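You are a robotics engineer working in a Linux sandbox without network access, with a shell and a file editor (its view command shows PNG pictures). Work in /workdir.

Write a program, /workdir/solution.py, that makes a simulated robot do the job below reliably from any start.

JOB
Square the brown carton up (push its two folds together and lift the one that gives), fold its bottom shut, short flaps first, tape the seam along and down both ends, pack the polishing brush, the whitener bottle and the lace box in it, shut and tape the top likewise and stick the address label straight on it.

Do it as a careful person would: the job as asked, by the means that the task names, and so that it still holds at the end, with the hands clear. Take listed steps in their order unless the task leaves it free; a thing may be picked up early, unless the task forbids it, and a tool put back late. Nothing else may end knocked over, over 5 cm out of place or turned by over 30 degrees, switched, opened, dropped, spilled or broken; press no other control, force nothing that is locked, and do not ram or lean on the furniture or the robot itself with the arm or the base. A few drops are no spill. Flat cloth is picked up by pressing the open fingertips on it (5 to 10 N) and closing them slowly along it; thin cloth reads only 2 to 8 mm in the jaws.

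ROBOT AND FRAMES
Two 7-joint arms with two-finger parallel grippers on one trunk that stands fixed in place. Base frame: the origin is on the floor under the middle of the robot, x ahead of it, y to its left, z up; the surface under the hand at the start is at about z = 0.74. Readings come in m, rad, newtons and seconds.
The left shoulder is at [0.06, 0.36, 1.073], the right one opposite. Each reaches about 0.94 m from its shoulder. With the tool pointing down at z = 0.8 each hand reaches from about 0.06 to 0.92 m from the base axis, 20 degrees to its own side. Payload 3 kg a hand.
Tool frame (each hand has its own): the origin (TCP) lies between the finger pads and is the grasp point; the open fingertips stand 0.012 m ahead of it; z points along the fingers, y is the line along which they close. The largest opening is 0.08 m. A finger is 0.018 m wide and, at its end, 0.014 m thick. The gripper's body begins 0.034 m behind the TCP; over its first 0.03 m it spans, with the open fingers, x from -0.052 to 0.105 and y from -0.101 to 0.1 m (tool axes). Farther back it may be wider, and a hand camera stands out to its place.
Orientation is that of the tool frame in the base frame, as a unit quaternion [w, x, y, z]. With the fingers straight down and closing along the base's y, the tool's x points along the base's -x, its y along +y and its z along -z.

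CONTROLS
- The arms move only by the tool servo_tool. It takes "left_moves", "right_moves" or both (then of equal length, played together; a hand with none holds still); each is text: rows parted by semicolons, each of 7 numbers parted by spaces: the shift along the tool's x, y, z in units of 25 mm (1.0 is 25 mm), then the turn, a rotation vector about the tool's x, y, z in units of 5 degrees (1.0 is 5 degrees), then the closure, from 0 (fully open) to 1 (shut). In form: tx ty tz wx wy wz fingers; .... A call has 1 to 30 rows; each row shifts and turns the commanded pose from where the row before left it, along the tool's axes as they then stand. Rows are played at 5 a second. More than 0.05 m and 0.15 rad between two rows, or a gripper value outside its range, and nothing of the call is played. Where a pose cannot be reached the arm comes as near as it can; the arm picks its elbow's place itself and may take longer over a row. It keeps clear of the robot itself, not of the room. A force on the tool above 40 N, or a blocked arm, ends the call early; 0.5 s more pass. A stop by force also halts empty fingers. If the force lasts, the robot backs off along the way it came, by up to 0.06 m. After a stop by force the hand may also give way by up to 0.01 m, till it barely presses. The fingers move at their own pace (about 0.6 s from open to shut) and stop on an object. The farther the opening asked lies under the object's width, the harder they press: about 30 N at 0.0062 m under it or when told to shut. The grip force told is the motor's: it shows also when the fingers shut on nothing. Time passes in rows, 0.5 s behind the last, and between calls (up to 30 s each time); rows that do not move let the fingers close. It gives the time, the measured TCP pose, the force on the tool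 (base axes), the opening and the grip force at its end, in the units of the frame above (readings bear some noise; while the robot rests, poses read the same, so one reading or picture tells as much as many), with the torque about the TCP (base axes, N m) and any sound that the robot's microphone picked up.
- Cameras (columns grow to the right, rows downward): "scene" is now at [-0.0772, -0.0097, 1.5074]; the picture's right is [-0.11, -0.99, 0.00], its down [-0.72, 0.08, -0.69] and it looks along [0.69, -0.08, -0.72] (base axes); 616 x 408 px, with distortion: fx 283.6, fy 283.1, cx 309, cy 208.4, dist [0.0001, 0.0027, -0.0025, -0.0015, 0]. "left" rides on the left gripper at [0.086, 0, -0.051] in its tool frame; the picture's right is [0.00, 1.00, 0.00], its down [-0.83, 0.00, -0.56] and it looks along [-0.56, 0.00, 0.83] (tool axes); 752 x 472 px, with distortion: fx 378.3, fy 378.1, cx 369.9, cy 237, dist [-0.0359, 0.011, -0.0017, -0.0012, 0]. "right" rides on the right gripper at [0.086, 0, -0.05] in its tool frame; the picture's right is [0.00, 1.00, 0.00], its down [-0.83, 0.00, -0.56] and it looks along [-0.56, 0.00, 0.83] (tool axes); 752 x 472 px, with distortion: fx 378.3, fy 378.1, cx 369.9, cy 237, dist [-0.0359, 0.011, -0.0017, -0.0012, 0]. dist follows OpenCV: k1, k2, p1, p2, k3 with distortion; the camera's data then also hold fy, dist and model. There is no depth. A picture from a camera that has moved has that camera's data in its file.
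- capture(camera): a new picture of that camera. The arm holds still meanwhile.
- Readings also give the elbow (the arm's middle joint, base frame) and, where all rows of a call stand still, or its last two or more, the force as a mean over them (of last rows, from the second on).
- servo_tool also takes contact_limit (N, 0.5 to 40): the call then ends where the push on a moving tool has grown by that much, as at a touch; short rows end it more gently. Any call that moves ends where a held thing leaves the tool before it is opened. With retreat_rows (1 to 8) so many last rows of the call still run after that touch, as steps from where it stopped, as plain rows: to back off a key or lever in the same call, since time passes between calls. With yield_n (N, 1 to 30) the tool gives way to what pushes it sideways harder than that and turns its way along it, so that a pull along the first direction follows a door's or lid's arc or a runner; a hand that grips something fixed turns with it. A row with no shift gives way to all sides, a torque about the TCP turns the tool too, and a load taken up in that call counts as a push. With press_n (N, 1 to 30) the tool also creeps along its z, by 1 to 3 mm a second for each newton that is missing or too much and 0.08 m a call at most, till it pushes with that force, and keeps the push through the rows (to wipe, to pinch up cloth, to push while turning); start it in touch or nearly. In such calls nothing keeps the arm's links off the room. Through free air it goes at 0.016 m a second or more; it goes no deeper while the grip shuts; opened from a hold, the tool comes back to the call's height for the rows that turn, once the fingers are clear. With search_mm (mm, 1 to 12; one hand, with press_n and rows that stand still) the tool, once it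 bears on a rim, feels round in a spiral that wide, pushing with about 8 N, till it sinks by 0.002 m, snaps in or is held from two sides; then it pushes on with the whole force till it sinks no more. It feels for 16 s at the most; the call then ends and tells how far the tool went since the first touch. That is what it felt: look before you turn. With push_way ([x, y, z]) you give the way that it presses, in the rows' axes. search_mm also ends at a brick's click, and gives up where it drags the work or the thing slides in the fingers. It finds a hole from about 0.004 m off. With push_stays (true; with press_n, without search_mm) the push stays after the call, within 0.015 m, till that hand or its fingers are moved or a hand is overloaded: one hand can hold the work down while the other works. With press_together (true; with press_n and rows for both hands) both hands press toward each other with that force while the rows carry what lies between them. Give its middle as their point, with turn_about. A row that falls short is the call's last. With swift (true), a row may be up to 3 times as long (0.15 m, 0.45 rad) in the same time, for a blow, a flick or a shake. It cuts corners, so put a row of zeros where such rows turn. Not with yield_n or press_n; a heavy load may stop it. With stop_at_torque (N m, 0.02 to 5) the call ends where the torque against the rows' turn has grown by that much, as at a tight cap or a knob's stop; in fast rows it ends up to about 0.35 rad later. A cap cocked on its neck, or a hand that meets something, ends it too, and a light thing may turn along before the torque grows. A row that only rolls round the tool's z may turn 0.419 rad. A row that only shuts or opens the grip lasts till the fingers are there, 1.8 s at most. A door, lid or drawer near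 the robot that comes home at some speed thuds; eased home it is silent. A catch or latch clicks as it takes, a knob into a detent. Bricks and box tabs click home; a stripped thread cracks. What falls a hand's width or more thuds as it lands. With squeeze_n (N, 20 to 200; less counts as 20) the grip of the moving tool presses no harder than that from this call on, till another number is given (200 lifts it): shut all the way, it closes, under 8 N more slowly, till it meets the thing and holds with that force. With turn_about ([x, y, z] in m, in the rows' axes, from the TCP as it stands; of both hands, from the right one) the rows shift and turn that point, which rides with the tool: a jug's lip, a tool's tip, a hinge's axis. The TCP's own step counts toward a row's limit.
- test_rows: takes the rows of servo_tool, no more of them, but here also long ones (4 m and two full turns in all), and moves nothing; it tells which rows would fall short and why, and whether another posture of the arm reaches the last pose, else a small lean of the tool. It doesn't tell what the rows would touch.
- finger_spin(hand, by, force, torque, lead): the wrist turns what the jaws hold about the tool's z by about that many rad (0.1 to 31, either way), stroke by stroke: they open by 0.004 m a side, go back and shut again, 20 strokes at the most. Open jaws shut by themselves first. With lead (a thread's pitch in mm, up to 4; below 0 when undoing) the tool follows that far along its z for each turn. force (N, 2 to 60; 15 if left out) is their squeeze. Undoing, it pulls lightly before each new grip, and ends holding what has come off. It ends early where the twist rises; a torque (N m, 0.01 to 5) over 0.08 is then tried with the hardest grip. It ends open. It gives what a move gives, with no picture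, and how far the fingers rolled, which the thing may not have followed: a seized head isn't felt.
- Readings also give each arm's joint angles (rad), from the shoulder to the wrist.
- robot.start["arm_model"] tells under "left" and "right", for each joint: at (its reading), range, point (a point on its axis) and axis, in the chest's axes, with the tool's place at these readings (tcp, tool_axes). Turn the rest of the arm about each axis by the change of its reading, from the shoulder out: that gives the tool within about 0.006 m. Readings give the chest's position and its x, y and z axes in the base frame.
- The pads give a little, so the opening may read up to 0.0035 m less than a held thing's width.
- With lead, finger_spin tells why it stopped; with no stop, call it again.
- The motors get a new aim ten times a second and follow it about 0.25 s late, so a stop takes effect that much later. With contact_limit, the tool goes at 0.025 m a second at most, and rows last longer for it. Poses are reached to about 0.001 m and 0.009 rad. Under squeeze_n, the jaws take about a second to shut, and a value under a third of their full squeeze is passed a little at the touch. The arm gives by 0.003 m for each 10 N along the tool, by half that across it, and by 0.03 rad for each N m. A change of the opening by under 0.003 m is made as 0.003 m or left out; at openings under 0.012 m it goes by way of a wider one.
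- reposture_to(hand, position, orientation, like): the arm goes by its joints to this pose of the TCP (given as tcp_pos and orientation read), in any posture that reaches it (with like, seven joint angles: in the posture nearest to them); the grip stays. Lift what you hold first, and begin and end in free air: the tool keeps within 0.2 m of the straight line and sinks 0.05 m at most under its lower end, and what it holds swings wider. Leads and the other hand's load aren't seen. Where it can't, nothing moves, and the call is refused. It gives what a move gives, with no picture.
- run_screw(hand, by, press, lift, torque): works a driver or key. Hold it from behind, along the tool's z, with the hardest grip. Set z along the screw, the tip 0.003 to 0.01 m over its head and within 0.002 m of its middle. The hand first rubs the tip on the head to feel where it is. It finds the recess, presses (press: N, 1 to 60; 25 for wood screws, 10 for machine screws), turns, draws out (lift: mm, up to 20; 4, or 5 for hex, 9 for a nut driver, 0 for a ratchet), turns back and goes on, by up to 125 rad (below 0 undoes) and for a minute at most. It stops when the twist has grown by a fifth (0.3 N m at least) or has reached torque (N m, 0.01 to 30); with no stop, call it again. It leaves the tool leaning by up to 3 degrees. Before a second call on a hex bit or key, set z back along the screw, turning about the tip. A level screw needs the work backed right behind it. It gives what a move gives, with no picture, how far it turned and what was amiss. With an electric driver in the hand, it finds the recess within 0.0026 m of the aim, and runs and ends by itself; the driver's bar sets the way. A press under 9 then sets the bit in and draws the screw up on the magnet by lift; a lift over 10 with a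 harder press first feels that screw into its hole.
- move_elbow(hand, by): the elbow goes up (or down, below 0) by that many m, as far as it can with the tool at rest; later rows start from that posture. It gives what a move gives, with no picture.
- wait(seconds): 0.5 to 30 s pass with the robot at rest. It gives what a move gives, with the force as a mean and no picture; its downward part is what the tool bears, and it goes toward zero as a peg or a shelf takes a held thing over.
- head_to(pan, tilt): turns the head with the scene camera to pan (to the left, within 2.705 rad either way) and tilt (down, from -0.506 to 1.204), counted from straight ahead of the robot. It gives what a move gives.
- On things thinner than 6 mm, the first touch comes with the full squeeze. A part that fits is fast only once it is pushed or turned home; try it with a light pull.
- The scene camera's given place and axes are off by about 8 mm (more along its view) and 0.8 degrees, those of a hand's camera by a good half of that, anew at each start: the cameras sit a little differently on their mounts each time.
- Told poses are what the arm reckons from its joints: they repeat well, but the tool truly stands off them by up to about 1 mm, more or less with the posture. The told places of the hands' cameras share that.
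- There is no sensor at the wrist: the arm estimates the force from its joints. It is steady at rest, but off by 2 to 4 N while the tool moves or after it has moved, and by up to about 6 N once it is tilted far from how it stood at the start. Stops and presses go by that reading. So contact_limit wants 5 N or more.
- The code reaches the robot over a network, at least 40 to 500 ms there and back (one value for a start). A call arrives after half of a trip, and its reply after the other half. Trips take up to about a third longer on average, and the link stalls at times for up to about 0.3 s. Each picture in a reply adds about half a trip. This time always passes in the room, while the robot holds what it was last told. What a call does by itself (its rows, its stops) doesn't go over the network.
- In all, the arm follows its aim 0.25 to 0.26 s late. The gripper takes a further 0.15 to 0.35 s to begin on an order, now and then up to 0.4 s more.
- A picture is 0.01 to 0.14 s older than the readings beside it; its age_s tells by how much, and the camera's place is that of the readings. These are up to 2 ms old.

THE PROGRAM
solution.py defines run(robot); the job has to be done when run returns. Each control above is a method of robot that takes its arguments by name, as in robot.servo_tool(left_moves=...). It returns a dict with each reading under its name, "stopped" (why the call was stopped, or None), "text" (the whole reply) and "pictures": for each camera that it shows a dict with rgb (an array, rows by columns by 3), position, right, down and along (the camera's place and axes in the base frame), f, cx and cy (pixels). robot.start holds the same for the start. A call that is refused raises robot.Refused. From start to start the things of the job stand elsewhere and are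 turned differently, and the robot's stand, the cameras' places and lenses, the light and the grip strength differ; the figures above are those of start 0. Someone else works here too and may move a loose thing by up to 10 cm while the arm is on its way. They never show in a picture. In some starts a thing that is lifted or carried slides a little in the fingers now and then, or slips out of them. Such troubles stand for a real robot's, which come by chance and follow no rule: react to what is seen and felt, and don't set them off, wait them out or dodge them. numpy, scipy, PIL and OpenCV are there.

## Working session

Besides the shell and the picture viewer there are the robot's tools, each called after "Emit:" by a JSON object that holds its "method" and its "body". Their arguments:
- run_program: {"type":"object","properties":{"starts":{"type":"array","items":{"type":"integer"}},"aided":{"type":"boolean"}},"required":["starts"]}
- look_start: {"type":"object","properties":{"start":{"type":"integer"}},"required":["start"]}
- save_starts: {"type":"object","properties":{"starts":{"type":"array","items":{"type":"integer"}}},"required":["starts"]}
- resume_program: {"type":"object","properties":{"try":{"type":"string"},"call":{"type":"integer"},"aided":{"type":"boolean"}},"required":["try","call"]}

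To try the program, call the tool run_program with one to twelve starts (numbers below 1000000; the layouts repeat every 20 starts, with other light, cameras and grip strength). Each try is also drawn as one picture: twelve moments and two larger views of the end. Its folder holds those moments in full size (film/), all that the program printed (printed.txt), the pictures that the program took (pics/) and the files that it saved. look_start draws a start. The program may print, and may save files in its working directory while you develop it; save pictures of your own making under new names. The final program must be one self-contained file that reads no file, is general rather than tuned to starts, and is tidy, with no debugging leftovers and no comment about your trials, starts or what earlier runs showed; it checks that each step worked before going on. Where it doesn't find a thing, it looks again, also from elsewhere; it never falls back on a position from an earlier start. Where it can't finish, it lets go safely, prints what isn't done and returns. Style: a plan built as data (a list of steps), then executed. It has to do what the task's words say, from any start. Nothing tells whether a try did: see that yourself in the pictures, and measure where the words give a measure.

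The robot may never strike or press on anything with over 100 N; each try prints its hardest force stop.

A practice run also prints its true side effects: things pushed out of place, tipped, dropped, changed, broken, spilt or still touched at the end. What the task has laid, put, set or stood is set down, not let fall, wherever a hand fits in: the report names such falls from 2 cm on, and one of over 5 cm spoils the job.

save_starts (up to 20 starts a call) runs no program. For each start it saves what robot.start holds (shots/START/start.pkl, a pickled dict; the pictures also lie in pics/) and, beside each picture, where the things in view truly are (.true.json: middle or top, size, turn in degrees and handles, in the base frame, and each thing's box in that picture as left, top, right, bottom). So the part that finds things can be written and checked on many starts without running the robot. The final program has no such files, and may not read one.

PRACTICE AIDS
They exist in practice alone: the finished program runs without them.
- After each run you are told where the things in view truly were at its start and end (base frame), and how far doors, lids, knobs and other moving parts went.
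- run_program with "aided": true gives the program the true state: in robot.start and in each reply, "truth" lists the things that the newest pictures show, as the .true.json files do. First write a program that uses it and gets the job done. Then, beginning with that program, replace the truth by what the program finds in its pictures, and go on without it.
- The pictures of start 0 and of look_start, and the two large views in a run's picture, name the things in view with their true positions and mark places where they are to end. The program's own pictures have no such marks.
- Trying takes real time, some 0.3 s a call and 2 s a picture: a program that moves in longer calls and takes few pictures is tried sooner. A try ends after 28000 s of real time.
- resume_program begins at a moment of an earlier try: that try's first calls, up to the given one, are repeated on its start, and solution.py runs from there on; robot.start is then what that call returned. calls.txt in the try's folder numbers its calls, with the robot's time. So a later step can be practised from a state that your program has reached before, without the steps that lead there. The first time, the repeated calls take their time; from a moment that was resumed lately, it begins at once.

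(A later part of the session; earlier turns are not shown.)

Emit:
{"method": "run_program", "body": {"starts": [183,184,185,186,187,188,189,190,191,192,193,194]}}

```text
start 183: the program ran to its end; ended at 1356 s after 583 calls; force stops 0; side effects: none; picture: runs/096_start183/film.png
truly, at the start (base frame, m): polishing brush middle [0.362, 0.127, 0.759], turned 160.0 degrees; brown carton inside top [0.396, -0.303, 0.828], turned -91.0 degrees; whitener bottle middle [0.35, -0.082, 0.775], turned 90.0 degrees; lace box middle [0.352, 0.016, 0.755], turned -100.0 degrees; address label middle [0.58, -0.045, 0.815], turned -74.0 degrees; label feeder middle [0.605, -0.038, 0.777], turned -74.0 degrees; brown carton back wall middle [0.438, -0.473, 0.752], turned to 178.0 degrees (shut 90.0, open 0.0); brown carton back top flap middle [0.531, -0.475, 0.752], turned to 0.0 degrees (shut 90.0, open 0.0); brown carton back bottom flap middle [0.344, -0.472, 0.752], turned to 0.0 degrees (shut 90.0, open 0.0); brown carton left wall middle [0.441, -0.269, 0.749], turned to 2.0 degrees (shut 90.0, open 0.0); brown carton front top flap middle [0.534, -0.305, 0.742], turned to 0.0 degrees (shut 90.0, open 0.0); brown carton left top flap middle [0.531, -0.27, 0.749], turned to 0.0 degrees (shut 90.0, open 0.0); brown carton front bottom flap middle [0.347, -0.302, 0.742], turned to 0.0 degrees (shut 90.0, open 0.0); brown carton left bottom flap middle [0.351, -0.267, 0.749], turned to 0.0 degrees (shut 90.0, open 0.0); red tape gun middle [0.473, -0.654, 0.769], turned -8.0 degrees; leaflet middle [0.773, -0.467, 0.873], turned -87.0 degrees
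truly, at the end (base frame, m): brown carton middle [0.402, -0.154, 0.792], turned 11.0 degrees; address label middle [0.401, -0.202, 0.845], turned -80.0 degrees; brown carton back top flap middle [0.422, -0.283, 0.843], turned to 90.4 degrees (shut 90.0, open 0.0)
truly, parts that move: brown carton back wall turns from 90 (shut) to 0 (open) degrees: 178 at the start, 45.5 to 178 on the way, 88.5 at the end; brown carton back top flap turns from 90 (shut) to 0 (open) degrees: 0 at the start, -1.5 to 90.5 on the way, 90.4 at the end; brown carton back bottom flap turns from 90 (shut) to 0 (open) degrees: 0 at the start, -6.4 to 90.5 on the way, 90.3 at the end; brown carton left wall turns from 90 (shut) to 0 (open) degrees: 2 at the start, 2 to 134.5 on the way, 91.5 at the end; brown carton front top flap turns from 90 (shut) to 0 (open) degrees: 0 at the start, -1.3 to 90.5 on the way, 90.4 at the end; brown carton left top flap turns from 90 (shut) to 0 (open) degrees: 0 at the start, -1.2 to 159.1 on the way, 96.4 at the end; brown carton front bottom flap turns from 90 (shut) to 0 (open) degrees: 0 at the start, -1.5 to 90.5 on the way, 90 at the end; brown carton left bottom flap turns from 90 (shut) to 0 (open) degrees: 0 at the start, -0.4 to 157.1 on the way, 89.7 at the end
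Trouble while trying to square the carton up: left hand would fall short: row 1, 12, 13 (row 1: the arm would meet the robot's body; short by 0.037 m and 0.0 rad; another posture of the arm reaches the last pose)
The carton is packed, taped and labelled.

start 184: the program ran to its end; ended at 1182 s after 555 calls; force stops 0; side effects: none; picture: runs/096_start184/film.png
truly, at the start (base frame, m): polishing brush middle [0.375, 0.137, 0.759], turned 168.0 degrees; brown carton inside top [0.385, -0.065, 0.828], turned -90.0 degrees; whitener bottle middle [0.444, 0.233, 0.775], turned 16.0 degrees; lace box middle [0.348, 0.26, 0.755], turned -9.0 degrees; address label middle [0.54, 0.18, 0.815], turned -90.0 degrees; label feeder middle [0.566, 0.18, 0.777], turned -90.0 degrees; steel rod middle [0.455, 0.452, 0.762], turned 0.0 degrees; steel rod middle [0.455, 0.486, 0.762], turned 0.0 degrees; brown carton front top flap middle [0.524, -0.065, 0.742], turned to 0.0 degrees (shut 90.0, open 0.0); steel rod middle [0.455, 0.52, 0.762], turned 0.0 degrees; brown carton left top flap middle [0.52, -0.03, 0.749], turned to 0.0 degrees (shut 90.0, open 0.0); leaflet middle [0.799, -0.15, 0.873], turned -90.0 degrees; brown carton back top flap middle [0.524, -0.235, 0.752], turned to 0.0 degrees (shut 90.0, open 0.0); steel rod middle [0.455, 0.554, 0.762], turned 0.0 degrees; brown carton left wall middle [0.43, -0.03, 0.749], turned to 2.0 degrees (shut 90.0, open 0.0); brown carton back wall middle [0.43, -0.235, 0.752], turned to 178.0 degrees (shut 90.0, open 0.0)
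truly, at the end (base frame, m): brown carton middle [0.397, -0.106, 0.792], turned 48.0 degrees; address label middle [0.428, -0.142, 0.845], turned -41.0 degrees
truly, parts that move: brown carton front top flap turns from 90 (shut) to 0 (open) degrees: 0 at the start, -0.8 to 90.4 on the way, 90.4 at the end; brown carton left top flap turns from 90 (shut) to 0 (open) degrees: 0 at the start, -1.3 to 157.8 on the way, 95.6 at the end; brown carton back top flap turns from 90 (shut) to 0 (open) degrees: 0 at the start, -1.5 to 90.4 on the way, 90.3 at the end; brown carton left wall turns from 90 (shut) to 0 (open) degrees: 2 at the start, 2 to 134.7 on the way, 87.7 at the end; brown carton back wall turns from 90 (shut) to 0 (open) degrees: 178 at the start, 45.3 to 178 on the way, 92.3 at the end; brown carton left bottom flap turns from 90 (shut) to 0 (open) degrees: 0 at the start, -0.3 to 154.8 on the way, 89.9 at the end; brown carton front bottom flap turns from 90 (shut) to 0 (open) degrees: 0 at the start, 0 to 90.4 on the way, 90.3 at the end; brown carton back bottom flap turns from 90 (shut) to 0 (open) degrees: 0 at the start, -5.1 to 90.3 on the way, 90 at the end
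Trouble while trying to pack the whitener bottle: stopped in row 8 (right hand): the held thing left the tool; the commanded pose is now the measured one
The whitener bottle has slipped out of the right hand.
The carton is packed, taped and labelled.

start 185: the program ran to its end; ended at 1306 s after 548 calls; force stops 0; side effects: none; picture: runs/096_start185/film.png
truly, at the start (base frame, m): brown carton middle [0.514, -0.248, 0.742], turned -89.0 degrees; polishing brush middle [0.385, -0.021, 0.759], turned -164.0 degrees; brown carton inside top [0.469, -0.249, 0.828], turned -89.0 degrees; whitener bottle middle [0.37, 0.09, 0.775], turned -24.0 degrees; lace box middle [0.462, 0.131, 0.755], turned 178.0 degrees; address label middle [0.523, -0.015, 0.815], turned -87.0 degrees; label feeder middle [0.549, -0.013, 0.777], turned -87.0 degrees; brown carton back bottom flap middle [0.423, -0.42, 0.752], turned to 0.0 degrees (shut 90.0, open 0.0); brown carton back wall middle [0.517, -0.418, 0.752], turned to 178.0 degrees (shut 90.0, open 0.0); brown carton front bottom flap middle [0.42, -0.25, 0.742], turned to 0.0 degrees (shut 90.0, open 0.0); brown carton left bottom flap middle [0.423, -0.215, 0.749], turned to 0.0 degrees (shut 90.0, open 0.0); steel rod middle [0.505, 0.302, 0.762], turned 0.0 degrees; brown carton left wall middle [0.513, -0.213, 0.749], turned to 2.0 degrees (shut 90.0, open 0.0); steel rod middle [0.505, 0.336, 0.762], turned 0.0 degrees; brown carton back top flap middle [0.61, -0.416, 0.752], turned to 0.0 degrees (shut 90.0, open 0.0); brown carton front top flap middle [0.608, -0.247, 0.742], turned to 0.0 degrees (shut 90.0, open 0.0)
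truly, at the end (base frame, m): brown carton middle [0.379, -0.224, 0.792], turned 41.0 degrees; address label middle [0.403, -0.266, 0.845], turned -50.0 degrees; brown carton left top flap middle [0.378, -0.338, 0.835], turned to 95.1 degrees (shut 90.0, open 0.0); brown carton back top flap middle [0.47, -0.318, 0.843], turned to 90.2 degrees (shut 90.0, open 0.0)
truly, parts that move: brown carton back bottom flap turns from 90 (shut) to 0 (open) degrees: 0 at the start, -5.6 to 90.3 on the way, 90 at the end; brown carton back wall turns from 90 (shut) to 0 (open) degrees: 178 at the start, 45.4 to 178 on the way, 92.3 at the end; brown carton front bottom flap turns from 90 (shut) to 0 (open) degrees: 0 at the start, 0 to 90.4 on the way, 90 at the end; brown carton left bottom flap turns from 90 (shut) to 0 (open) degrees: 0 at the start, -0.2 to 154.6 on the way, 89.9 at the end; brown carton left wall turns from 90 (shut) to 0 (open) degrees: 2 at the start, 2 to 134.6 on the way, 87.7 at the end; brown carton back top flap turns from 90 (shut) to 0 (open) degrees: 0 at the start, -1.5 to 90.3 on the way, 90.2 at the end; brown carton front top flap turns from 90 (shut) to 0 (open) degrees: 0 at the start, -1.1 to 90.4 on the way, 90.4 at the end; brown carton left top flap turns from 90 (shut) to 0 (open) degrees: 0 at the start, -1.3 to 156.8 on the way, 95.1 at the end
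The carton is packed, taped and labelled.

start 186: the program ran to its end; ended at 1085 s after 518 calls; force stops 0; side effects: none; picture: runs/096_start186/film.png
truly, at the start (base frame, m): brown carton middle [0.619, -0.207, 0.742], turned -111.0 degrees; polishing brush middle [0.603, 0.045, 0.759], turned 20.0 degrees; brown carton inside top [0.577, -0.191, 0.828], turned -111.0 degrees; whitener bottle middle [0.611, 0.179, 0.775], turned 97.0 degrees; lace box middle [0.469, 0.135, 0.755], turned 49.0 degrees; address label middle [0.722, 0.009, 0.815], turned -95.0 degrees; steel rod middle [0.605, 0.302, 0.762], turned 0.0 degrees; steel rod middle [0.605, 0.336, 0.762], turned 0.0 degrees; steel rod middle [0.605, 0.37, 0.762], turned 0.0 degrees; label feeder middle [0.748, 0.007, 0.777], turned -95.0 degrees; steel rod middle [0.605, 0.404, 0.762], turned 0.0 degrees; brown carton back wall middle [0.559, -0.366, 0.752], turned to 178.0 degrees (shut 90.0, open 0.0); brown carton back bottom flap middle [0.471, -0.333, 0.752], turned to 0.0 degrees (shut 90.0, open 0.0); brown carton right bottom flap middle [0.462, -0.367, 0.745], turned to -0.0 degrees (shut 90.0, open 0.0); rod rest middle [0.605, 0.42, 0.751], turned -90.0 degrees; steel rod middle [0.605, 0.438, 0.762], turned 0.0 degrees
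truly, at the end (base frame, m): brown carton middle [0.472, -0.125, 0.792], turned 30.0 degrees; address label middle [0.501, -0.163, 0.845], turned 120.0 degrees
truly, parts that move: brown carton back wall turns from 90 (shut) to 0 (open) degrees: 178 at the start, 45.3 to 178 on the way, 92.3 at the end; brown carton back bottom flap turns from 90 (shut) to 0 (open) degrees: 0 at the start, -4.8 to 90.3 on the way, 90.2 at the end; brown carton right bottom flap turns from 90 (shut) to 0 (open) degrees: -0 at the start, -0 to 154.7 on the way, 89.9 at the end; brown carton left bottom flap turns from 90 (shut) to 0 (open) degrees: 0 at the start, 0 to 155 on the way, 89.7 at the end; brown carton left wall turns from 90 (shut) to 0 (open) degrees: 2 at the start, 2 to 134.7 on the way, 87.7 at the end; brown carton front bottom flap turns from 90 (shut) to 0 (open) degrees: 0 at the start, 0 to 90.4 on the way, 90 at the end; brown carton left top flap turns from 90 (shut) to 0 (open) degrees: 0 at the start, -1.3 to 152.4 on the way, 92.2 at the end; brown carton back top flap turns from 90 (shut) to 0 (open) degrees: 0 at the start, -1.5 to 90.4 on the way, 90.3 at the end
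The carton is packed, taped and labelled.

start 187: the program ran to its end; ended at 1203 s after 519 calls; force stops 0; side effects: none; picture: runs/096_start187/film.png
truly, at the start (base frame, m): polishing brush middle [0.479, 0.145, 0.759], turned 65.0 degrees; brown carton inside top [0.364, -0.123, 0.828], turned -68.0 degrees; whitener bottle middle [0.589, -0.015, 0.775], turned -87.0 degrees; lace box middle [0.353, 0.158, 0.755], turned 115.0 degrees; address label middle [0.619, 0.15, 0.815], turned -65.0 degrees; label feeder middle [0.642, 0.161, 0.777], turned -65.0 degrees; brown carton back top flap middle [0.557, -0.227, 0.752], turned to 0.0 degrees (shut 90.0, open 0.0); leaflet middle [0.837, -0.228, 0.873], turned -92.0 degrees; brown carton back wall middle [0.47, -0.263, 0.752], turned to 178.0 degrees (shut 90.0, open 0.0); red tape gun middle [0.552, -0.536, 0.769], turned 5.0 degrees; steel rod middle [0.505, 0.402, 0.762], turned 0.0 degrees; brown carton left top flap middle [0.475, -0.039, 0.749], turned to 0.0 degrees (shut 90.0, open 0.0); brown carton back bottom flap middle [0.384, -0.299, 0.752], turned to 0.0 degrees (shut 90.0, open 0.0); steel rod middle [0.505, 0.436, 0.762], turned 0.0 degrees; brown carton front top flap middle [0.492, -0.07, 0.742], turned to 0.0 degrees (shut 90.0, open 0.0); brown carton left wall middle [0.392, -0.074, 0.749], turned to 2.0 degrees (shut 90.0, open 0.0)
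truly, at the end (base frame, m): brown carton middle [0.4, -0.152, 0.792], turned 51.0 degrees; address label middle [0.441, -0.178, 0.845], turned 141.0 degrees
truly, parts that move: brown carton back top flap turns from 90 (shut) to 0 (open) degrees: 0 at the start, -1.5 to 90.5 on the way, 90.4 at the end; brown carton back wall turns from 90 (shut) to 0 (open) degrees: 178 at the start, 45.1 to 178 on the way, 90.8 at the end; brown carton left top flap turns from 90 (shut) to 0 (open) degrees: 0 at the start, -1.3 to 155.9 on the way, 97.1 at the end; brown carton back bottom flap turns from 90 (shut) to 0 (open) degrees: 0 at the start, -6.3 to 90.5 on the way, 90 at the end; brown carton front top flap turns from 90 (shut) to 0 (open) degrees: 0 at the start, -1.2 to 90.6 on the way, 90.6 at the end; brown carton left wall turns from 90 (shut) to 0 (open) degrees: 2 at the start, 2 to 134.9 on the way, 89.2 at the end; brown carton left bottom flap turns from 90 (shut) to 0 (open) degrees: 0 at the start, -0.2 to 153.4 on the way, 90 at the end; brown carton front bottom flap turns from 90 (shut) to 0 (open) degrees: 0 at the start, 0 to 90.6 on the way, 90.4 at the end
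The carton is packed, taped and labelled.

start 188: the program ran to its end; ended at 1349 s after 564 calls; force stops 0; side effects: none; picture: runs/096_start188/film.png
truly, at the start (base frame, m): brown carton middle [0.516, -0.218, 0.742], turned -120.0 degrees; polishing brush middle [0.345, 0.028, 0.759], turned 106.0 degrees; brown carton inside top [0.478, -0.195, 0.828], turned -120.0 degrees; whitener bottle middle [0.498, 0.22, 0.775], turned 147.0 degrees; lace box middle [0.309, 0.172, 0.755], turned -71.0 degrees; address label middle [0.489, 0.024, 0.815], turned -91.0 degrees; label feeder middle [0.515, 0.024, 0.777], turned -91.0 degrees; brown carton back wall middle [0.431, -0.365, 0.752], turned to 178.0 degrees (shut 90.0, open 0.0); brown carton back bottom flap middle [0.35, -0.318, 0.752], turned to 0.0 degrees (shut 90.0, open 0.0); steel rod middle [0.455, 0.352, 0.762], turned 0.0 degrees; brown carton front bottom flap middle [0.435, -0.171, 0.742], turned to 0.0 degrees (shut 90.0, open 0.0); brown carton left wall middle [0.534, -0.187, 0.749], turned to 2.0 degrees (shut 90.0, open 0.0); brown carton left bottom flap middle [0.456, -0.142, 0.749], turned to 0.0 degrees (shut 90.0, open 0.0); brown carton back top flap middle [0.513, -0.412, 0.752], turned to 0.0 degrees (shut 90.0, open 0.0); steel rod middle [0.455, 0.386, 0.762], turned 0.0 degrees; brown carton front top flap middle [0.598, -0.265, 0.742], turned to 0.0 degrees (shut 90.0, open 0.0)
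truly, at the end (base frame, m): brown carton middle [0.553, -0.313, 0.792], turned -139.0 degrees; polishing brush middle [0.502, -0.225, 0.765], turned 132.0 degrees; whitener bottle middle [0.449, -0.233, 0.781], turned -115.0 degrees; address label middle [0.521, -0.285, 0.845], turned 132.0 degrees; brown carton right top flap middle [0.433, -0.301, 0.836], turned to 94.1 degrees (shut 90.0, open 0.0)
truly, parts that move: brown carton back wall turns from 90 (shut) to 0 (open) degrees: 178 at the start, 45.1 to 178 on the way, 92.3 at the end; brown carton back bottom flap turns from 90 (shut) to 0 (open) degrees: 0 at the start, -5.7 to 90.4 on the way, 90.3 at the end; brown carton front bottom flap turns from 90 (shut) to 0 (open) degrees: 0 at the start, 0 to 90.3 on the way, 90 at the end; brown carton left wall turns from 90 (shut) to 0 (open) degrees: 2 at the start, 2 to 134.9 on the way, 87.7 at the end; brown carton left bottom flap turns from 90 (shut) to 0 (open) degrees: 0 at the start, -0.3 to 152.6 on the way, 89.9 at the end; brown carton back top flap turns from 90 (shut) to 0 (open) degrees: 0 at the start, -0.9 to 90.4 on the way, 90.3 at the end; brown carton front top flap turns from 90 (shut) to 0 (open) degrees: 0 at the start, -1.5 to 90.4 on the way, 90.3 at the end; brown carton right top flap turns from 90 (shut) to 0 (open) degrees: -0 at the start, -2.9 to 155.3 on the way, 94.1 at the end
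The carton is packed, taped and labelled.

start 189: the program ran to its end; ended at 1372 s after 614 calls; force stops 0; side effects: none; picture: runs/096_start189/film.png
truly, at the start (base frame, m): polishing brush middle [0.38, 0.015, 0.759], turned 113.0 degrees; brown carton inside top [0.388, -0.213, 0.828], turned -74.0 degrees; whitener bottle middle [0.315, 0.192, 0.775], turned 179.0 degrees; lace box middle [0.453, 0.2, 0.755], turned 30.0 degrees; address label middle [0.58, 0.053, 0.815], turned -58.0 degrees; label feeder middle [0.602, 0.066, 0.777], turned -58.0 degrees; brown carton back wall middle [0.477, -0.364, 0.752], turned to 178.0 degrees (shut 90.0, open 0.0); brown carton back top flap middle [0.568, -0.339, 0.752], turned to 0.0 degrees (shut 90.0, open 0.0); brown carton back bottom flap middle [0.387, -0.39, 0.752], turned to 0.0 degrees (shut 90.0, open 0.0); red tape gun middle [0.435, -0.555, 0.769], turned -1.0 degrees; leaflet middle [0.756, -0.293, 0.873], turned -97.0 degrees; brown carton front top flap middle [0.521, -0.175, 0.742], turned to 0.0 degrees (shut 90.0, open 0.0); brown carton left wall middle [0.421, -0.167, 0.749], turned to 2.0 degrees (shut 90.0, open 0.0); brown carton left top flap middle [0.508, -0.142, 0.749], turned to 0.0 degrees (shut 90.0, open 0.0); brown carton front bottom flap middle [0.341, -0.226, 0.742], turned to 0.0 degrees (shut 90.0, open 0.0); steel rod middle [0.455, 0.352, 0.762], turned 0.0 degrees
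truly, at the end (base frame, m): brown carton middle [0.397, -0.154, 0.792], turned 10.0 degrees; address label middle [0.403, -0.202, 0.845], turned -79.0 degrees; brown carton back top flap middle [0.427, -0.282, 0.843], turned to 90.2 degrees (shut 90.0, open 0.0)
truly, parts that move: brown carton back wall turns from 90 (shut) to 0 (open) degrees: 178 at the start, 45 to 178 on the way, 92.3 at the end; brown carton back top flap turns from 90 (shut) to 0 (open) degrees: 0 at the start, -1.8 to 90.3 on the way, 90.2 at the end; brown carton back bottom flap turns from 90 (shut) to 0 (open) degrees: 0 at the start, -6.4 to 90.3 on the way, 90.2 at the end; brown carton front top flap turns from 90 (shut) to 0 (open) degrees: 0 at the start, -0.8 to 90.4 on the way, 90.4 at the end; brown carton left wall turns from 90 (shut) to 0 (open) degrees: 2 at the start, 2 to 135 on the way, 87.7 at the end; brown carton left top flap turns from 90 (shut) to 0 (open) degrees: 0 at the start, -1.3 to 156.4 on the way, 94.9 at the end; brown carton front bottom flap turns from 90 (shut) to 0 (open) degrees: 0 at the start, 0 to 90.5 on the way, 90.3 at the end; brown carton left bottom flap turns from 90 (shut) to 0 (open) degrees: 0 at the start, -0.5 to 160.8 on the way, 90 at the end
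Trouble while trying to lay the label on: the arms found no free way
Trouble while trying to lay the label on: the arms found no free way
The carton is packed, taped and labelled.

start 190: the program ran to its end; ended at 1378 s after 594 calls; force stops 0; side effects: none; picture: runs/096_start190/film.png
truly, at the start (base frame, m): polishing brush middle [0.421, -0.002, 0.759], turned 163.0 degrees; brown carton inside top [0.432, -0.191, 0.828], turned -82.0 degrees; whitener bottle middle [0.309, 0.099, 0.775], turned -123.0 degrees; lace box middle [0.399, 0.187, 0.755], turned -77.0 degrees; address label middle [0.506, 0.139, 0.815], turned -100.0 degrees; brown carton back top flap middle [0.593, -0.339, 0.752], turned to 0.0 degrees (shut 90.0, open 0.0); brown carton back wall middle [0.5, -0.353, 0.752], turned to 178.0 degrees (shut 90.0, open 0.0); red tape gun middle [0.475, -0.545, 0.769], turned -1.0 degrees; brown carton back bottom flap middle [0.407, -0.366, 0.752], turned to 0.0 degrees (shut 90.0, open 0.0); label feeder middle [0.531, 0.135, 0.777], turned -100.0 degrees; brown carton front top flap middle [0.569, -0.171, 0.742], turned to 0.0 degrees (shut 90.0, open 0.0); leaflet middle [0.796, -0.187, 0.873], turned -82.0 degrees; brown carton left top flap middle [0.56, -0.137, 0.749], turned to 0.0 degrees (shut 90.0, open 0.0); brown carton left wall middle [0.471, -0.15, 0.749], turned to 2.0 degrees (shut 90.0, open 0.0); brown carton front bottom flap middle [0.383, -0.198, 0.742], turned to 0.0 degrees (shut 90.0, open 0.0); steel rod middle [0.455, 0.352, 0.762], turned 0.0 degrees
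truly, at the end (base frame, m): brown carton middle [0.438, -0.134, 0.792], turned 38.0 degrees; address label middle [0.457, -0.176, 0.845], turned -52.0 degrees
truly, parts that move: brown carton back top flap turns from 90 (shut) to 0 (open) degrees: 0 at the start, -1.4 to 90.4 on the way, 90.3 at the end; brown carton back wall turns from 90 (shut) to 0 (open) degrees: 178 at the start, 45.4 to 178 on the way, 87.9 at the end; brown carton back bottom flap turns from 90 (shut) to 0 (open) degrees: 0 at the start, -5.8 to 90.4 on the way, 90.2 at the end; brown carton front top flap turns from 90 (shut) to 0 (open) degrees: 0 at the start, -1.1 to 90.4 on the way, 90.3 at the end; brown carton left top flap turns from 90 (shut) to 0 (open) degrees: 0 at the start, -1.3 to 158 on the way, 95.8 at the end; brown carton left wall turns from 90 (shut) to 0 (open) degrees: 2 at the start, 2 to 134.6 on the way, 92.1 at the end; brown carton front bottom flap turns from 90 (shut) to 0 (open) degrees: 0 at the start, 0 to 90.4 on the way, 90 at the end; brown carton left bottom flap turns from 90 (shut) to 0 (open) degrees: 0 at the start, -0.3 to 158.6 on the way, 89.9 at the end
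Trouble while trying to pack the whitener bottle: the right hand missed the whitener bottle
The carton is packed, taped and labelled.

start 191: the program ran to its end; ended at 920 s after 309 calls; force stops 0; side effects: none; picture: runs/096_start191/film.png
truly, at the start (base frame, m): brown carton middle [0.608, -0.239, 0.742], turned -100.0 degrees; polishing brush middle [0.485, 0.003, 0.759], turned 57.0 degrees; brown carton inside top [0.565, -0.232, 0.828], turned -100.0 degrees; whitener bottle middle [0.443, 0.192, 0.775], turned -44.0 degrees; lace box middle [0.624, 0.127, 0.755], turned -100.0 degrees; address label middle [0.743, 0.031, 0.815], turned -77.0 degrees; brown carton front bottom flap middle [0.516, -0.223, 0.742], turned to 0.0 degrees (shut 90.0, open 0.0); brown carton left bottom flap middle [0.526, -0.189, 0.749], turned to 0.0 degrees (shut 90.0, open 0.0); brown carton back bottom flap middle [0.488, -0.391, 0.752], turned to 0.0 degrees (shut 90.0, open 0.0); brown carton left wall middle [0.614, -0.204, 0.749], turned to 2.0 degrees (shut 90.0, open 0.0); brown carton back wall middle [0.58, -0.406, 0.752], turned to 178.0 degrees (shut 90.0, open 0.0); steel rod middle [0.605, 0.302, 0.762], turned 0.0 degrees; steel rod middle [0.605, 0.336, 0.762], turned 0.0 degrees; brown carton left top flap middle [0.703, -0.219, 0.749], turned to 0.0 degrees (shut 90.0, open 0.0); brown carton front top flap middle [0.701, -0.254, 0.742], turned to 0.0 degrees (shut 90.0, open 0.0); steel rod middle [0.605, 0.37, 0.762], turned 0.0 degrees
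truly, at the end (base frame, m): brown carton middle [0.498, -0.163, 0.792], turned 29.0 degrees; polishing brush middle [0.489, 0.062, 0.759], turned 57.0 degrees; brown carton inside top [0.541, -0.239, 0.748], turned 29.0 degrees; whitener bottle middle [0.443, 0.192, 0.775], turned -44.0 degrees; lace box middle [0.668, 0.063, 0.755], turned -100.0 degrees; address label middle [0.743, 0.031, 0.815], turned -77.0 degrees; brown carton left top flap middle [0.435, -0.298, 0.882], turned to -0.8 degrees (shut 90.0, open 0.0); brown carton back top flap middle [0.585, -0.313, 0.886], turned to 0.6 degrees (shut 90.0, open 0.0)
truly, parts that move: brown carton front bottom flap turns from 90 (shut) to 0 (open) degrees: 0 at the start, -0.9 to 90.6 on the way, 90.5 at the end; brown carton left bottom flap turns from 90 (shut) to 0 (open) degrees: 0 at the start, -0.4 to 156 on the way, 95 at the end; brown carton back bottom flap turns from 90 (shut) to 0 (open) degrees: 0 at the start, -7.7 to 90.6 on the way, 90.5 at the end; brown carton left wall turns from 90 (shut) to 0 (open) degrees: 2 at the start, 2 to 135 on the way, 89.4 at the end; brown carton back wall turns from 90 (shut) to 0 (open) degrees: 178 at the start, 45 to 178 on the way, 90.6 at the end; brown carton left top flap turns from 90 (shut) to 0 (open) degrees: 0 at the start, -0.8 to 0 on the way, -0.8 at the end; brown carton front top flap turns from 90 (shut) to 0 (open) degrees: 0 at the start, -0.5 to 2.2 on the way, -0.2 at the end; brown carton back top flap turns from 90 (shut) to 0 (open) degrees: 0 at the start, 0 to 0.6 on the way, 0.6 at the end
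Trouble while trying to pack the lace box: the left hand missed the lace box
Trouble while trying to pack the lace box: there is no place to work on the carton
Trouble while trying to pack the lace box: there is no place to work on the carton
Trouble while trying to pack the lace box: there is no place to work on the carton
Trouble while trying to pack the lace box: there is no place to work on the carton
Trouble while trying to pack the lace box: there is no place to work on the carton
Trouble while trying to pack the lace box: there is no place to work on the carton
Trouble while trying to pack the lace box: there is no place to work on the carton
Trouble while trying to pack the lace box: there is no place to work on the carton
Trouble while trying to pack the lace box: there is no place to work on the carton
Not done: pack the lace box; pack the polishing brush; pack the whitener bottle; fold the top shut; tape the top; lay the label on; press the label down; put the tape gun back

start 192: the program ran to its end; ended at 1756 s after 686 calls; force stops 0; side effects: none; picture: runs/096_start192/film.png
truly, at the start (base frame, m): brown carton middle [0.393, -0.167, 0.742], turned -100.0 degrees; polishing brush middle [0.328, 0.044, 0.759], turned -21.0 degrees; brown carton inside top [0.349, -0.159, 0.828], turned -100.0 degrees; whitener bottle middle [0.373, 0.263, 0.775], turned 172.0 degrees; lace box middle [0.471, 0.04, 0.755], turned 126.0 degrees; address label middle [0.513, 0.191, 0.815], turned -96.0 degrees; label feeder middle [0.539, 0.188, 0.777], turned -96.0 degrees; brown carton front top flap middle [0.485, -0.182, 0.742], turned to 0.0 degrees (shut 90.0, open 0.0); brown carton left top flap middle [0.487, -0.147, 0.749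], turned to 0.0 degrees (shut 90.0, open 0.0); leaflet middle [0.759, -0.167, 0.873], turned -107.0 degrees; brown carton back top flap middle [0.457, -0.35, 0.752], turned to 0.0 degrees (shut 90.0, open 0.0); brown carton left wall middle [0.398, -0.132, 0.749], turned to 2.0 degrees (shut 90.0, open 0.0); brown carton back wall middle [0.364, -0.334, 0.752], turned to 178.0 degrees (shut 90.0, open 0.0); steel rod middle [0.455, 0.402, 0.762], turned 0.0 degrees; brown carton left bottom flap middle [0.31, -0.117, 0.749], turned to 0.0 degrees (shut 90.0, open 0.0); brown carton front bottom flap middle [0.3, -0.151, 0.742], turned to 0.0 degrees (shut 90.0, open 0.0)
truly, at the end (base frame, m): brown carton middle [0.373, -0.157, 0.792], turned 60.0 degrees; address label middle [0.414, -0.176, 0.845], turned 150.0 degrees; red tape gun middle [0.527, -0.552, 0.769], turned 7.0 degrees; brown carton left wall middle [0.387, -0.308, 0.792], turned to 92.0 degrees (shut 90.0, open 0.0); brown carton left top flap middle [0.409, -0.272, 0.836], turned to 94.5 degrees (shut 90.0, open 0.0); brown carton back wall middle [0.521, -0.248, 0.792], turned to 88.0 degrees (shut 90.0, open 0.0); brown carton back top flap middle [0.484, -0.227, 0.843], turned to 90.3 degrees (shut 90.0, open 0.0); brown carton front top flap middle [0.411, -0.178, 0.843], turned to 90.3 degrees (shut 90.0, open 0.0); brown carton right top flap middle [0.485, -0.133, 0.837], turned to 92.9 degrees (shut 90.0, open 0.0)
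truly, parts that move: brown carton front top flap turns from 90 (shut) to 0 (open) degrees: 0 at the start, -1.3 to 90.4 on the way, 90.3 at the end; brown carton left top flap turns from 90 (shut) to 0 (open) degrees: 0 at the start, -1.3 to 155.8 on the way, 94.5 at the end; brown carton back top flap turns from 90 (shut) to 0 (open) degrees: 0 at the start, -1.5 to 90.4 on the way, 90.3 at the end; brown carton left wall turns from 90 (shut) to 0 (open) degrees: 2 at the start, 2 to 134.6 on the way, 92 at the end; brown carton back wall turns from 90 (shut) to 0 (open) degrees: 178 at the start, 45.4 to 178 on the way, 88 at the end; brown carton left bottom flap turns from 90 (shut) to 0 (open) degrees: 0 at the start, -0.1 to 158 on the way, 89.7 at the end; brown carton front bottom flap turns from 90 (shut) to 0 (open) degrees: 0 at the start, 0 to 90.4 on the way, 90.2 at the end; brown carton right top flap turns from 90 (shut) to 0 (open) degrees: -0 at the start, -0.1 to 153.4 on the way, 92.9 at the end
Trouble while trying to fold the bottom shut: the short flaps do not stay down
Trouble while trying to fold the bottom shut: a hand came down on the carton
Trouble while trying to fold the bottom shut: the short flaps do not stay down
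Trouble while trying to fold the bottom shut: a hand came down on the carton
Trouble while trying to fold the bottom shut: a hand came down on the carton
Trouble while trying to fold the bottom shut: a hand came down on the carton
Trouble while trying to fold the bottom shut: a hand came down on the carton
Trouble while trying to fold the bottom shut: a hand came down on the carton
Trouble while trying to tape the top: stopped in row 4 (right hand): the held thing left the tool; the commanded pose is now the measured one
The tape gun has slipped out of the right hand.
The carton is packed, taped and labelled.

start 193: the program ran to its end; ended at 1181 s after 524 calls; force stops 0; side effects: none; picture: runs/096_start193/film.png
truly, at the start (base frame, m): polishing brush middle [0.486, 0.232, 0.759], turned 45.0 degrees; brown carton inside top [0.368, -0.199, 0.828], turned -85.0 degrees; whitener bottle middle [0.352, 0.007, 0.775], turned 135.0 degrees; lace box middle [0.354, 0.216, 0.755], turned -16.0 degrees; address label middle [0.58, 0.039, 0.815], turned -119.0 degrees; brown carton back top flap middle [0.521, -0.356, 0.752], turned to 0.0 degrees (shut 90.0, open 0.0); label feeder middle [0.603, 0.027, 0.777], turned -119.0 degrees; brown carton back wall middle [0.428, -0.365, 0.752], turned to 178.0 degrees (shut 90.0, open 0.0); leaflet middle [0.812, -0.261, 0.873], turned -87.0 degrees; red tape gun middle [0.501, -0.618, 0.769], turned 18.0 degrees; brown carton front top flap middle [0.506, -0.187, 0.742], turned to 0.0 degrees (shut 90.0, open 0.0); brown carton back bottom flap middle [0.334, -0.373, 0.752], turned to 0.0 degrees (shut 90.0, open 0.0); brown carton left top flap middle [0.499, -0.152, 0.749], turned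 to 0.0 degrees (shut 90.0, open 0.0); steel rod middle [0.455, 0.352, 0.762], turned 0.0 degrees; brown carton left wall middle [0.409, -0.16, 0.749], turned to 2.0 degrees (shut 90.0, open 0.0); steel rod middle [0.455, 0.386, 0.762], turned 0.0 degrees
truly, at the end (base frame, m): brown carton middle [0.436, -0.18, 0.792], turned 42.0 degrees; address label middle [0.468, -0.211, 0.845], turned 133.0 degrees; brown carton left top flap middle [0.436, -0.299, 0.836], turned to 93.6 degrees (shut 90.0, open 0.0)
truly, parts that move: brown carton back top flap turns from 90 (shut) to 0 (open) degrees: 0 at the start, -1.5 to 90.4 on the way, 90.3 at the end; brown carton back wall turns from 90 (shut) to 0 (open) degrees: 178 at the start, 45.6 to 178 on the way, 89 at the end; brown carton front top flap turns from 90 (shut) to 0 (open) degrees: 0 at the start, -0.8 to 90.6 on the way, 90.5 at the end; brown carton back bottom flap turns from 90 (shut) to 0 (open) degrees: 0 at the start, -6.9 to 90.4 on the way, 90.3 at the end; brown carton left top flap turns from 90 (shut) to 0 (open) degrees: 0 at the start, -1.4 to 154.7 on the way, 93.6 at the end; brown carton left wall turns from 90 (shut) to 0 (open) degrees: 2 at the start, 2 to 134.4 on the way, 91 at the end; brown carton left bottom flap turns from 90 (shut) to 0 (open) degrees: 0 at the start, -0.3 to 154.1 on the way, 89.7 at the end; brown carton front bottom flap turns from 90 (shut) to 0 (open) degrees: 0 at the start, 0 to 90.5 on the way, 90.2 at the end
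The carton is packed, taped and labelled.

start 194: the program ran to its end; ended at 1280 s after 526 calls; force stops 0; side effects: none; picture: runs/096_start194/film.png
truly, at the start (base frame, m): brown carton middle [0.569, -0.235, 0.742], turned -104.0 degrees; polishing brush middle [0.509, -0.022, 0.759], turned -1.0 degrees; brown carton inside top [0.525, -0.224, 0.828], turned -104.0 degrees; whitener bottle middle [0.599, 0.169, 0.775], turned -152.0 degrees; lace box middle [0.527, 0.079, 0.755], turned 170.0 degrees; address label middle [0.658, 0.05, 0.815], turned -114.0 degrees; steel rod middle [0.605, 0.302, 0.762], turned 0.0 degrees; brown carton back bottom flap middle [0.438, -0.378, 0.752], turned to 0.0 degrees (shut 90.0, open 0.0); label feeder middle [0.682, 0.04, 0.777], turned -114.0 degrees; steel rod middle [0.605, 0.336, 0.762], turned 0.0 degrees; brown carton back wall middle [0.529, -0.4, 0.752], turned to 178.0 degrees (shut 90.0, open 0.0); steel rod middle [0.605, 0.37, 0.762], turned 0.0 degrees; brown carton front bottom flap middle [0.478, -0.213, 0.742], turned to 0.0 degrees (shut 90.0, open 0.0); brown carton back top flap middle [0.62, -0.422, 0.752], turned to 0.0 degrees (shut 90.0, open 0.0); steel rod middle [0.605, 0.404, 0.762], turned 0.0 degrees; brown carton left bottom flap middle [0.49, -0.179, 0.749], turned to 0.0 degrees (shut 90.0, open 0.0)
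truly, at the end (base frame, m): brown carton middle [0.47, -0.142, 0.792], turned 35.0 degrees; address label middle [0.5, -0.175, 0.845], turned 125.0 degrees
truly, parts that move: brown carton back bottom flap turns from 90 (shut) to 0 (open) degrees: 0 at the start, -4.9 to 90.3 on the way, 90.3 at the end; brown carton back wall turns from 90 (shut) to 0 (open) degrees: 178 at the start, 45 to 178 on the way, 92.3 at the end; brown carton front bottom flap turns from 90 (shut) to 0 (open) degrees: 0 at the start, 0 to 90.4 on the way, 90 at the end; brown carton back top flap turns from 90 (shut) to 0 (open) degrees: 0 at the start, -1.4 to 90.4 on the way, 90.3 at the end; brown carton left bottom flap turns from 90 (shut) to 0 (open) degrees: 0 at the start, 0 to 153.8 on the way, 89.9 at the end; brown carton left wall turns from 90 (shut) to 0 (open) degrees: 2 at the start, 2 to 135 on the way, 87.7 at the end; brown carton left top flap turns from 90 (shut) to 0 (open) degrees: 0 at the start, -1.3 to 155.7 on the way, 94.6 at the end; brown carton right top flap turns from 90 (shut) to 0 (open) degrees: -0 at the start, -1.5 to 155 on the way, 94 at the end
The carton is packed, taped and labelled.
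```

```bash
cd /workdir; python3 dev/ends.py '096:18[3-8]' && cp my/m.png my/m1.png && python3 dev/ends.py '096:189' '096:19[0234]' && cp my/m.png my/m2.png
```

```text
(no output)
```

View /workdir/my/m1.png

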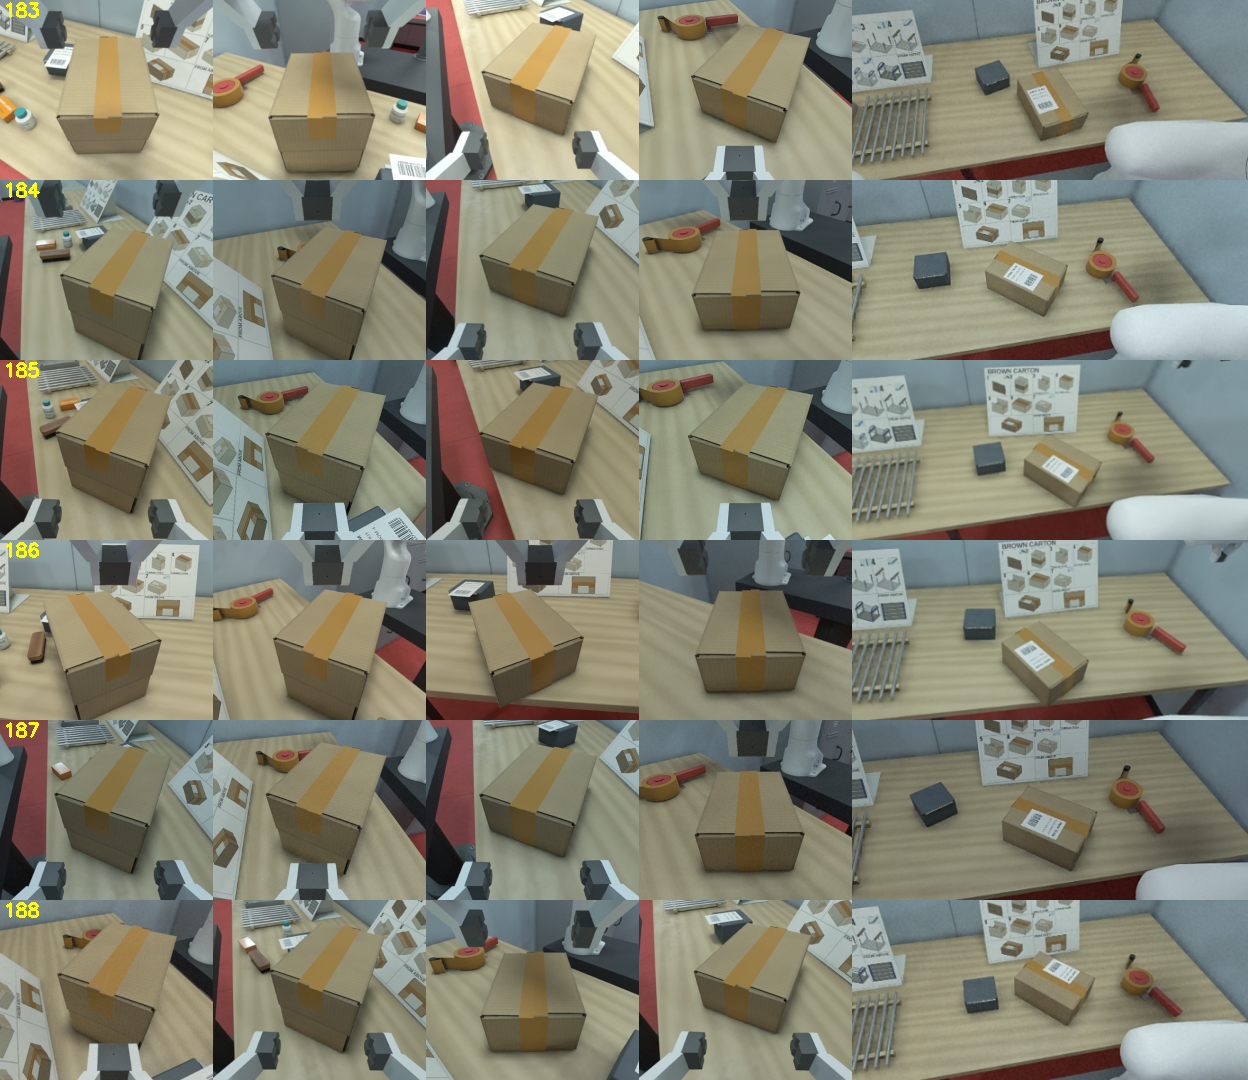

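View /workdir/my/m2.png

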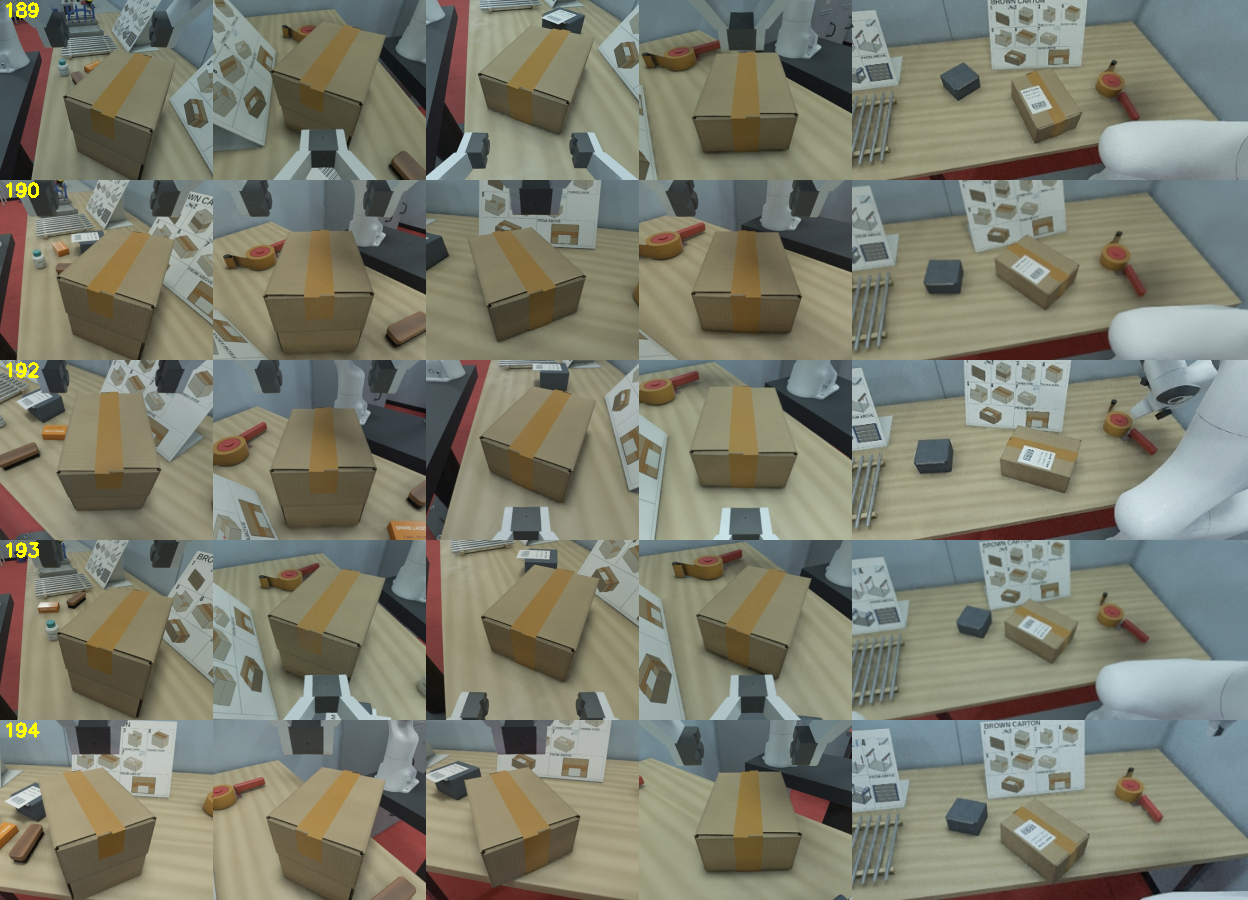

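```bash
cd /workdir; python3 - <<'E'
d='runs/096_start192'
calls=open(d+'/calls.txt').read().splitlines()
print(' | '.join(' '.join(l.split()[:2]+l.split()[3:]).replace('servo_tool','s').replace('reposture_to','r').replace('capture','CAP').replace('test_rows','t') for l in calls if 180<float(l.split()[1])<760))
E
ls runs/096_start192/pics | grep png | tr '\n' ' ' | cut -c1-900; echo; ls runs/096_start191/pics | grep png | tr '\n' ' '
```

```text
77 184.1 r | 78 186.0 r | 79 188.0 r | 80 190.7 r | 81 191.1 t | 82 193.7 s | 83 194.0 CAP | 84 198.9 s | 85 201.3 s | 86 207.6 s | 87 210.4 s | 88 212.6 s | 89 213.9 s | 90 216.4 r | 91 218.8 r | 92 221.7 r | 93 224.3 r | 94 224.7 CAP | 95 243.6 r | 96 246.1 r | 97 248.8 r | 98 251.5 r | 99 251.8 t | 100 254.0 s | 101 254.4 CAP | 102 259.2 s | 103 261.6 s | 104 264.9 s | 105 266.9 s | 106 268.2 s | 107 270.3 r | 108 272.4 r | 109 274.9 r | 110 275.3 CAP | 111 280.1 r | 112 282.0 r | 113 286.2 r | 114 286.6 t | 115 288.4 s | 116 288.7 CAP | 117 291.1 s | 118 294.7 s | 119 298.4 s | 120 307.2 wait | 121 309.9 s | 122 311.9 r | 123 313.9 r | 124 318.0 r | 125 318.3 CAP | 126 320.6 s | 127 322.4 wait | 128 323.5 r | 129 323.8 CAP | 130 345.2 r | 131 346.7 r | 132 350.0 r | 133 350.3 t | 134 352.9 s | 135 353.3 CAP | 136 356.4 s | 137 358.5 s | 138 360.4 wait | 139 363.9 r | 140 366.2 r | 141 366.6 CAP | 142 387.4 r | 143 389.3 r | 144 391.2 r | 145 393.4 r | 146 395.3 r | 147 399.5 r | 148 399.9 t | 149 401.3 s | 150 401.7 CAP | 151 403.9 s | 152 407.6 s | 153 411.2 s | 154 420.1 wait | 155 422.7 s | 156 425.1 r | 157 427.9 r | 158 429.9 r | 159 431.9 r | 160 433.9 r | 161 438.0 r | 162 438.3 CAP | 163 440.6 s | 164 442.5 wait | 165 443.6 r | 166 443.9 CAP | 167 461.0 r | 168 462.4 r | 169 465.5 r | 170 465.8 t | 171 468.5 s | 172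 468.8 CAP | 173 471.9 s | 174 474.1 s | 175 475.9 wait | 176 479.4 r | 177 482.6 r | 178 483.0 CAP | 179 503.4 r | 180 505.8 r | 181 507.8 r | 182 508.2 t | 183 510.8 s | 184 511.1 CAP | 185 514.3 s | 186 516.4 s | 187 518.3 wait | 188 521.8 r | 189 525.0 r | 190 525.3 CAP | 191 548.6 r | 192 550.5 r | 193 553.1 r | 194 553.4 t | 195 555.1 s | 196 555.4 CAP | 197 558.7 s | 198 560.9 s | 199 562.7 wait | 200 566.2 r | 201 568.8 r | 202 569.1 CAP | 203 593.1 r | 204 595.8 r | 205 597.5 r | 206 597.8 t | 207 600.4 s | 208 600.8 CAP | 209 604.1 s | 210 606.3 s | 211 608.2 wait | 212 611.8 r | 213 615.0 r | 214 615.3 CAP | 215 641.3 r | 216 644.1 r | 217 645.8 r | 218 646.1 t | 219 648.5 s | 220 648.9 CAP | 221 652.3 s | 222 654.5 s | 223 656.3 wait | 224 659.8 r | 225 662.8 r | 226 663.2 CAP | 227 695.4 r | 228 698.0 r | 229 700.6 r | 230 703.2 r | 231 708.1 r | 232 708.5 t | 233 709.9 s | 234 710.3 CAP | 235 712.6 s | 236 716.4 s | 237 720.1 s | 238 728.9 wait | 239 731.6 s | 240 733.8 r | 241 735.8 r | 242 737.8 r | 243 739.8 r | 244 741.6 r | 245 745.7 r | 246 746.0 CAP | 247 753.2 r | 248 755.2 r | 249 757.3 r | 250 757.7 t
000_left.png 000_right.png 000_scene.png 005_scene.png 010_left.png 012_left.png 015_left.png 021_right.png 024_right.png 026_right.png 030_scene.png 041_scene.png 055_scene.png 062_scene.png 077_scene.png 083_scene.png 095_scene.png 103_scene.png 116_scene.png 124_scene.png 134_scene.png 140_scene.png 150_scene.png 154_scene.png 161_scene.png 167_scene.png 177_scene.png 190_scene.png 194_scene.png 201_scene.png 207_scene.png 214_scene.png 220_scene.png 227_scene.png 233_scene.png 240_scene.png 246_scene.png 253_scene.png 259_scene.png 268_scene.png 280_scene.png 286_scene.png 294_scene.png 299_scene.png 308_scene.png 314_scene.png 315_right.png 325_scene.png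 393_scene.png 396_right.png 399_right.png 407_scene.png 416_scene.png 422_scene.png 435_scene.png 439_scene.png 446_scene.png 451_scene.png 452_left.png 461_scene.png 470_scene.png 476_scene.png 477_right.png 486_scene.png 493_scene

000_left.png 000_right.png 000_scene.png 005_scene.png 011_left.png 014_left.png 016_left.png 022_right.png 025_right.png 027_right.png 030_scene.png 038_scene.png 055_scene.png 063_scene.png 075_scene.png 082_scene.png 094_scene.png 103_scene.png 114_scene.png 121_scene.png 131_scene.png 136_scene.png 144_scene.png 149_scene.png 150_right.png 160_scene.png 233_scene.png 236_left.png 239_left.png 245_scene.png 253_scene.png 260_scene.png 275_scene.png 279_scene.png 286_scene.png 291_scene.png 292_left.png 300_scene.png 306_scene.png 307_left.png 323_scene.png 326_scene.png 329_scene.png 332_scene.png 335_scene.png 338_scene.png 341_scene.png 344_scene.png 347_scene.png 
```

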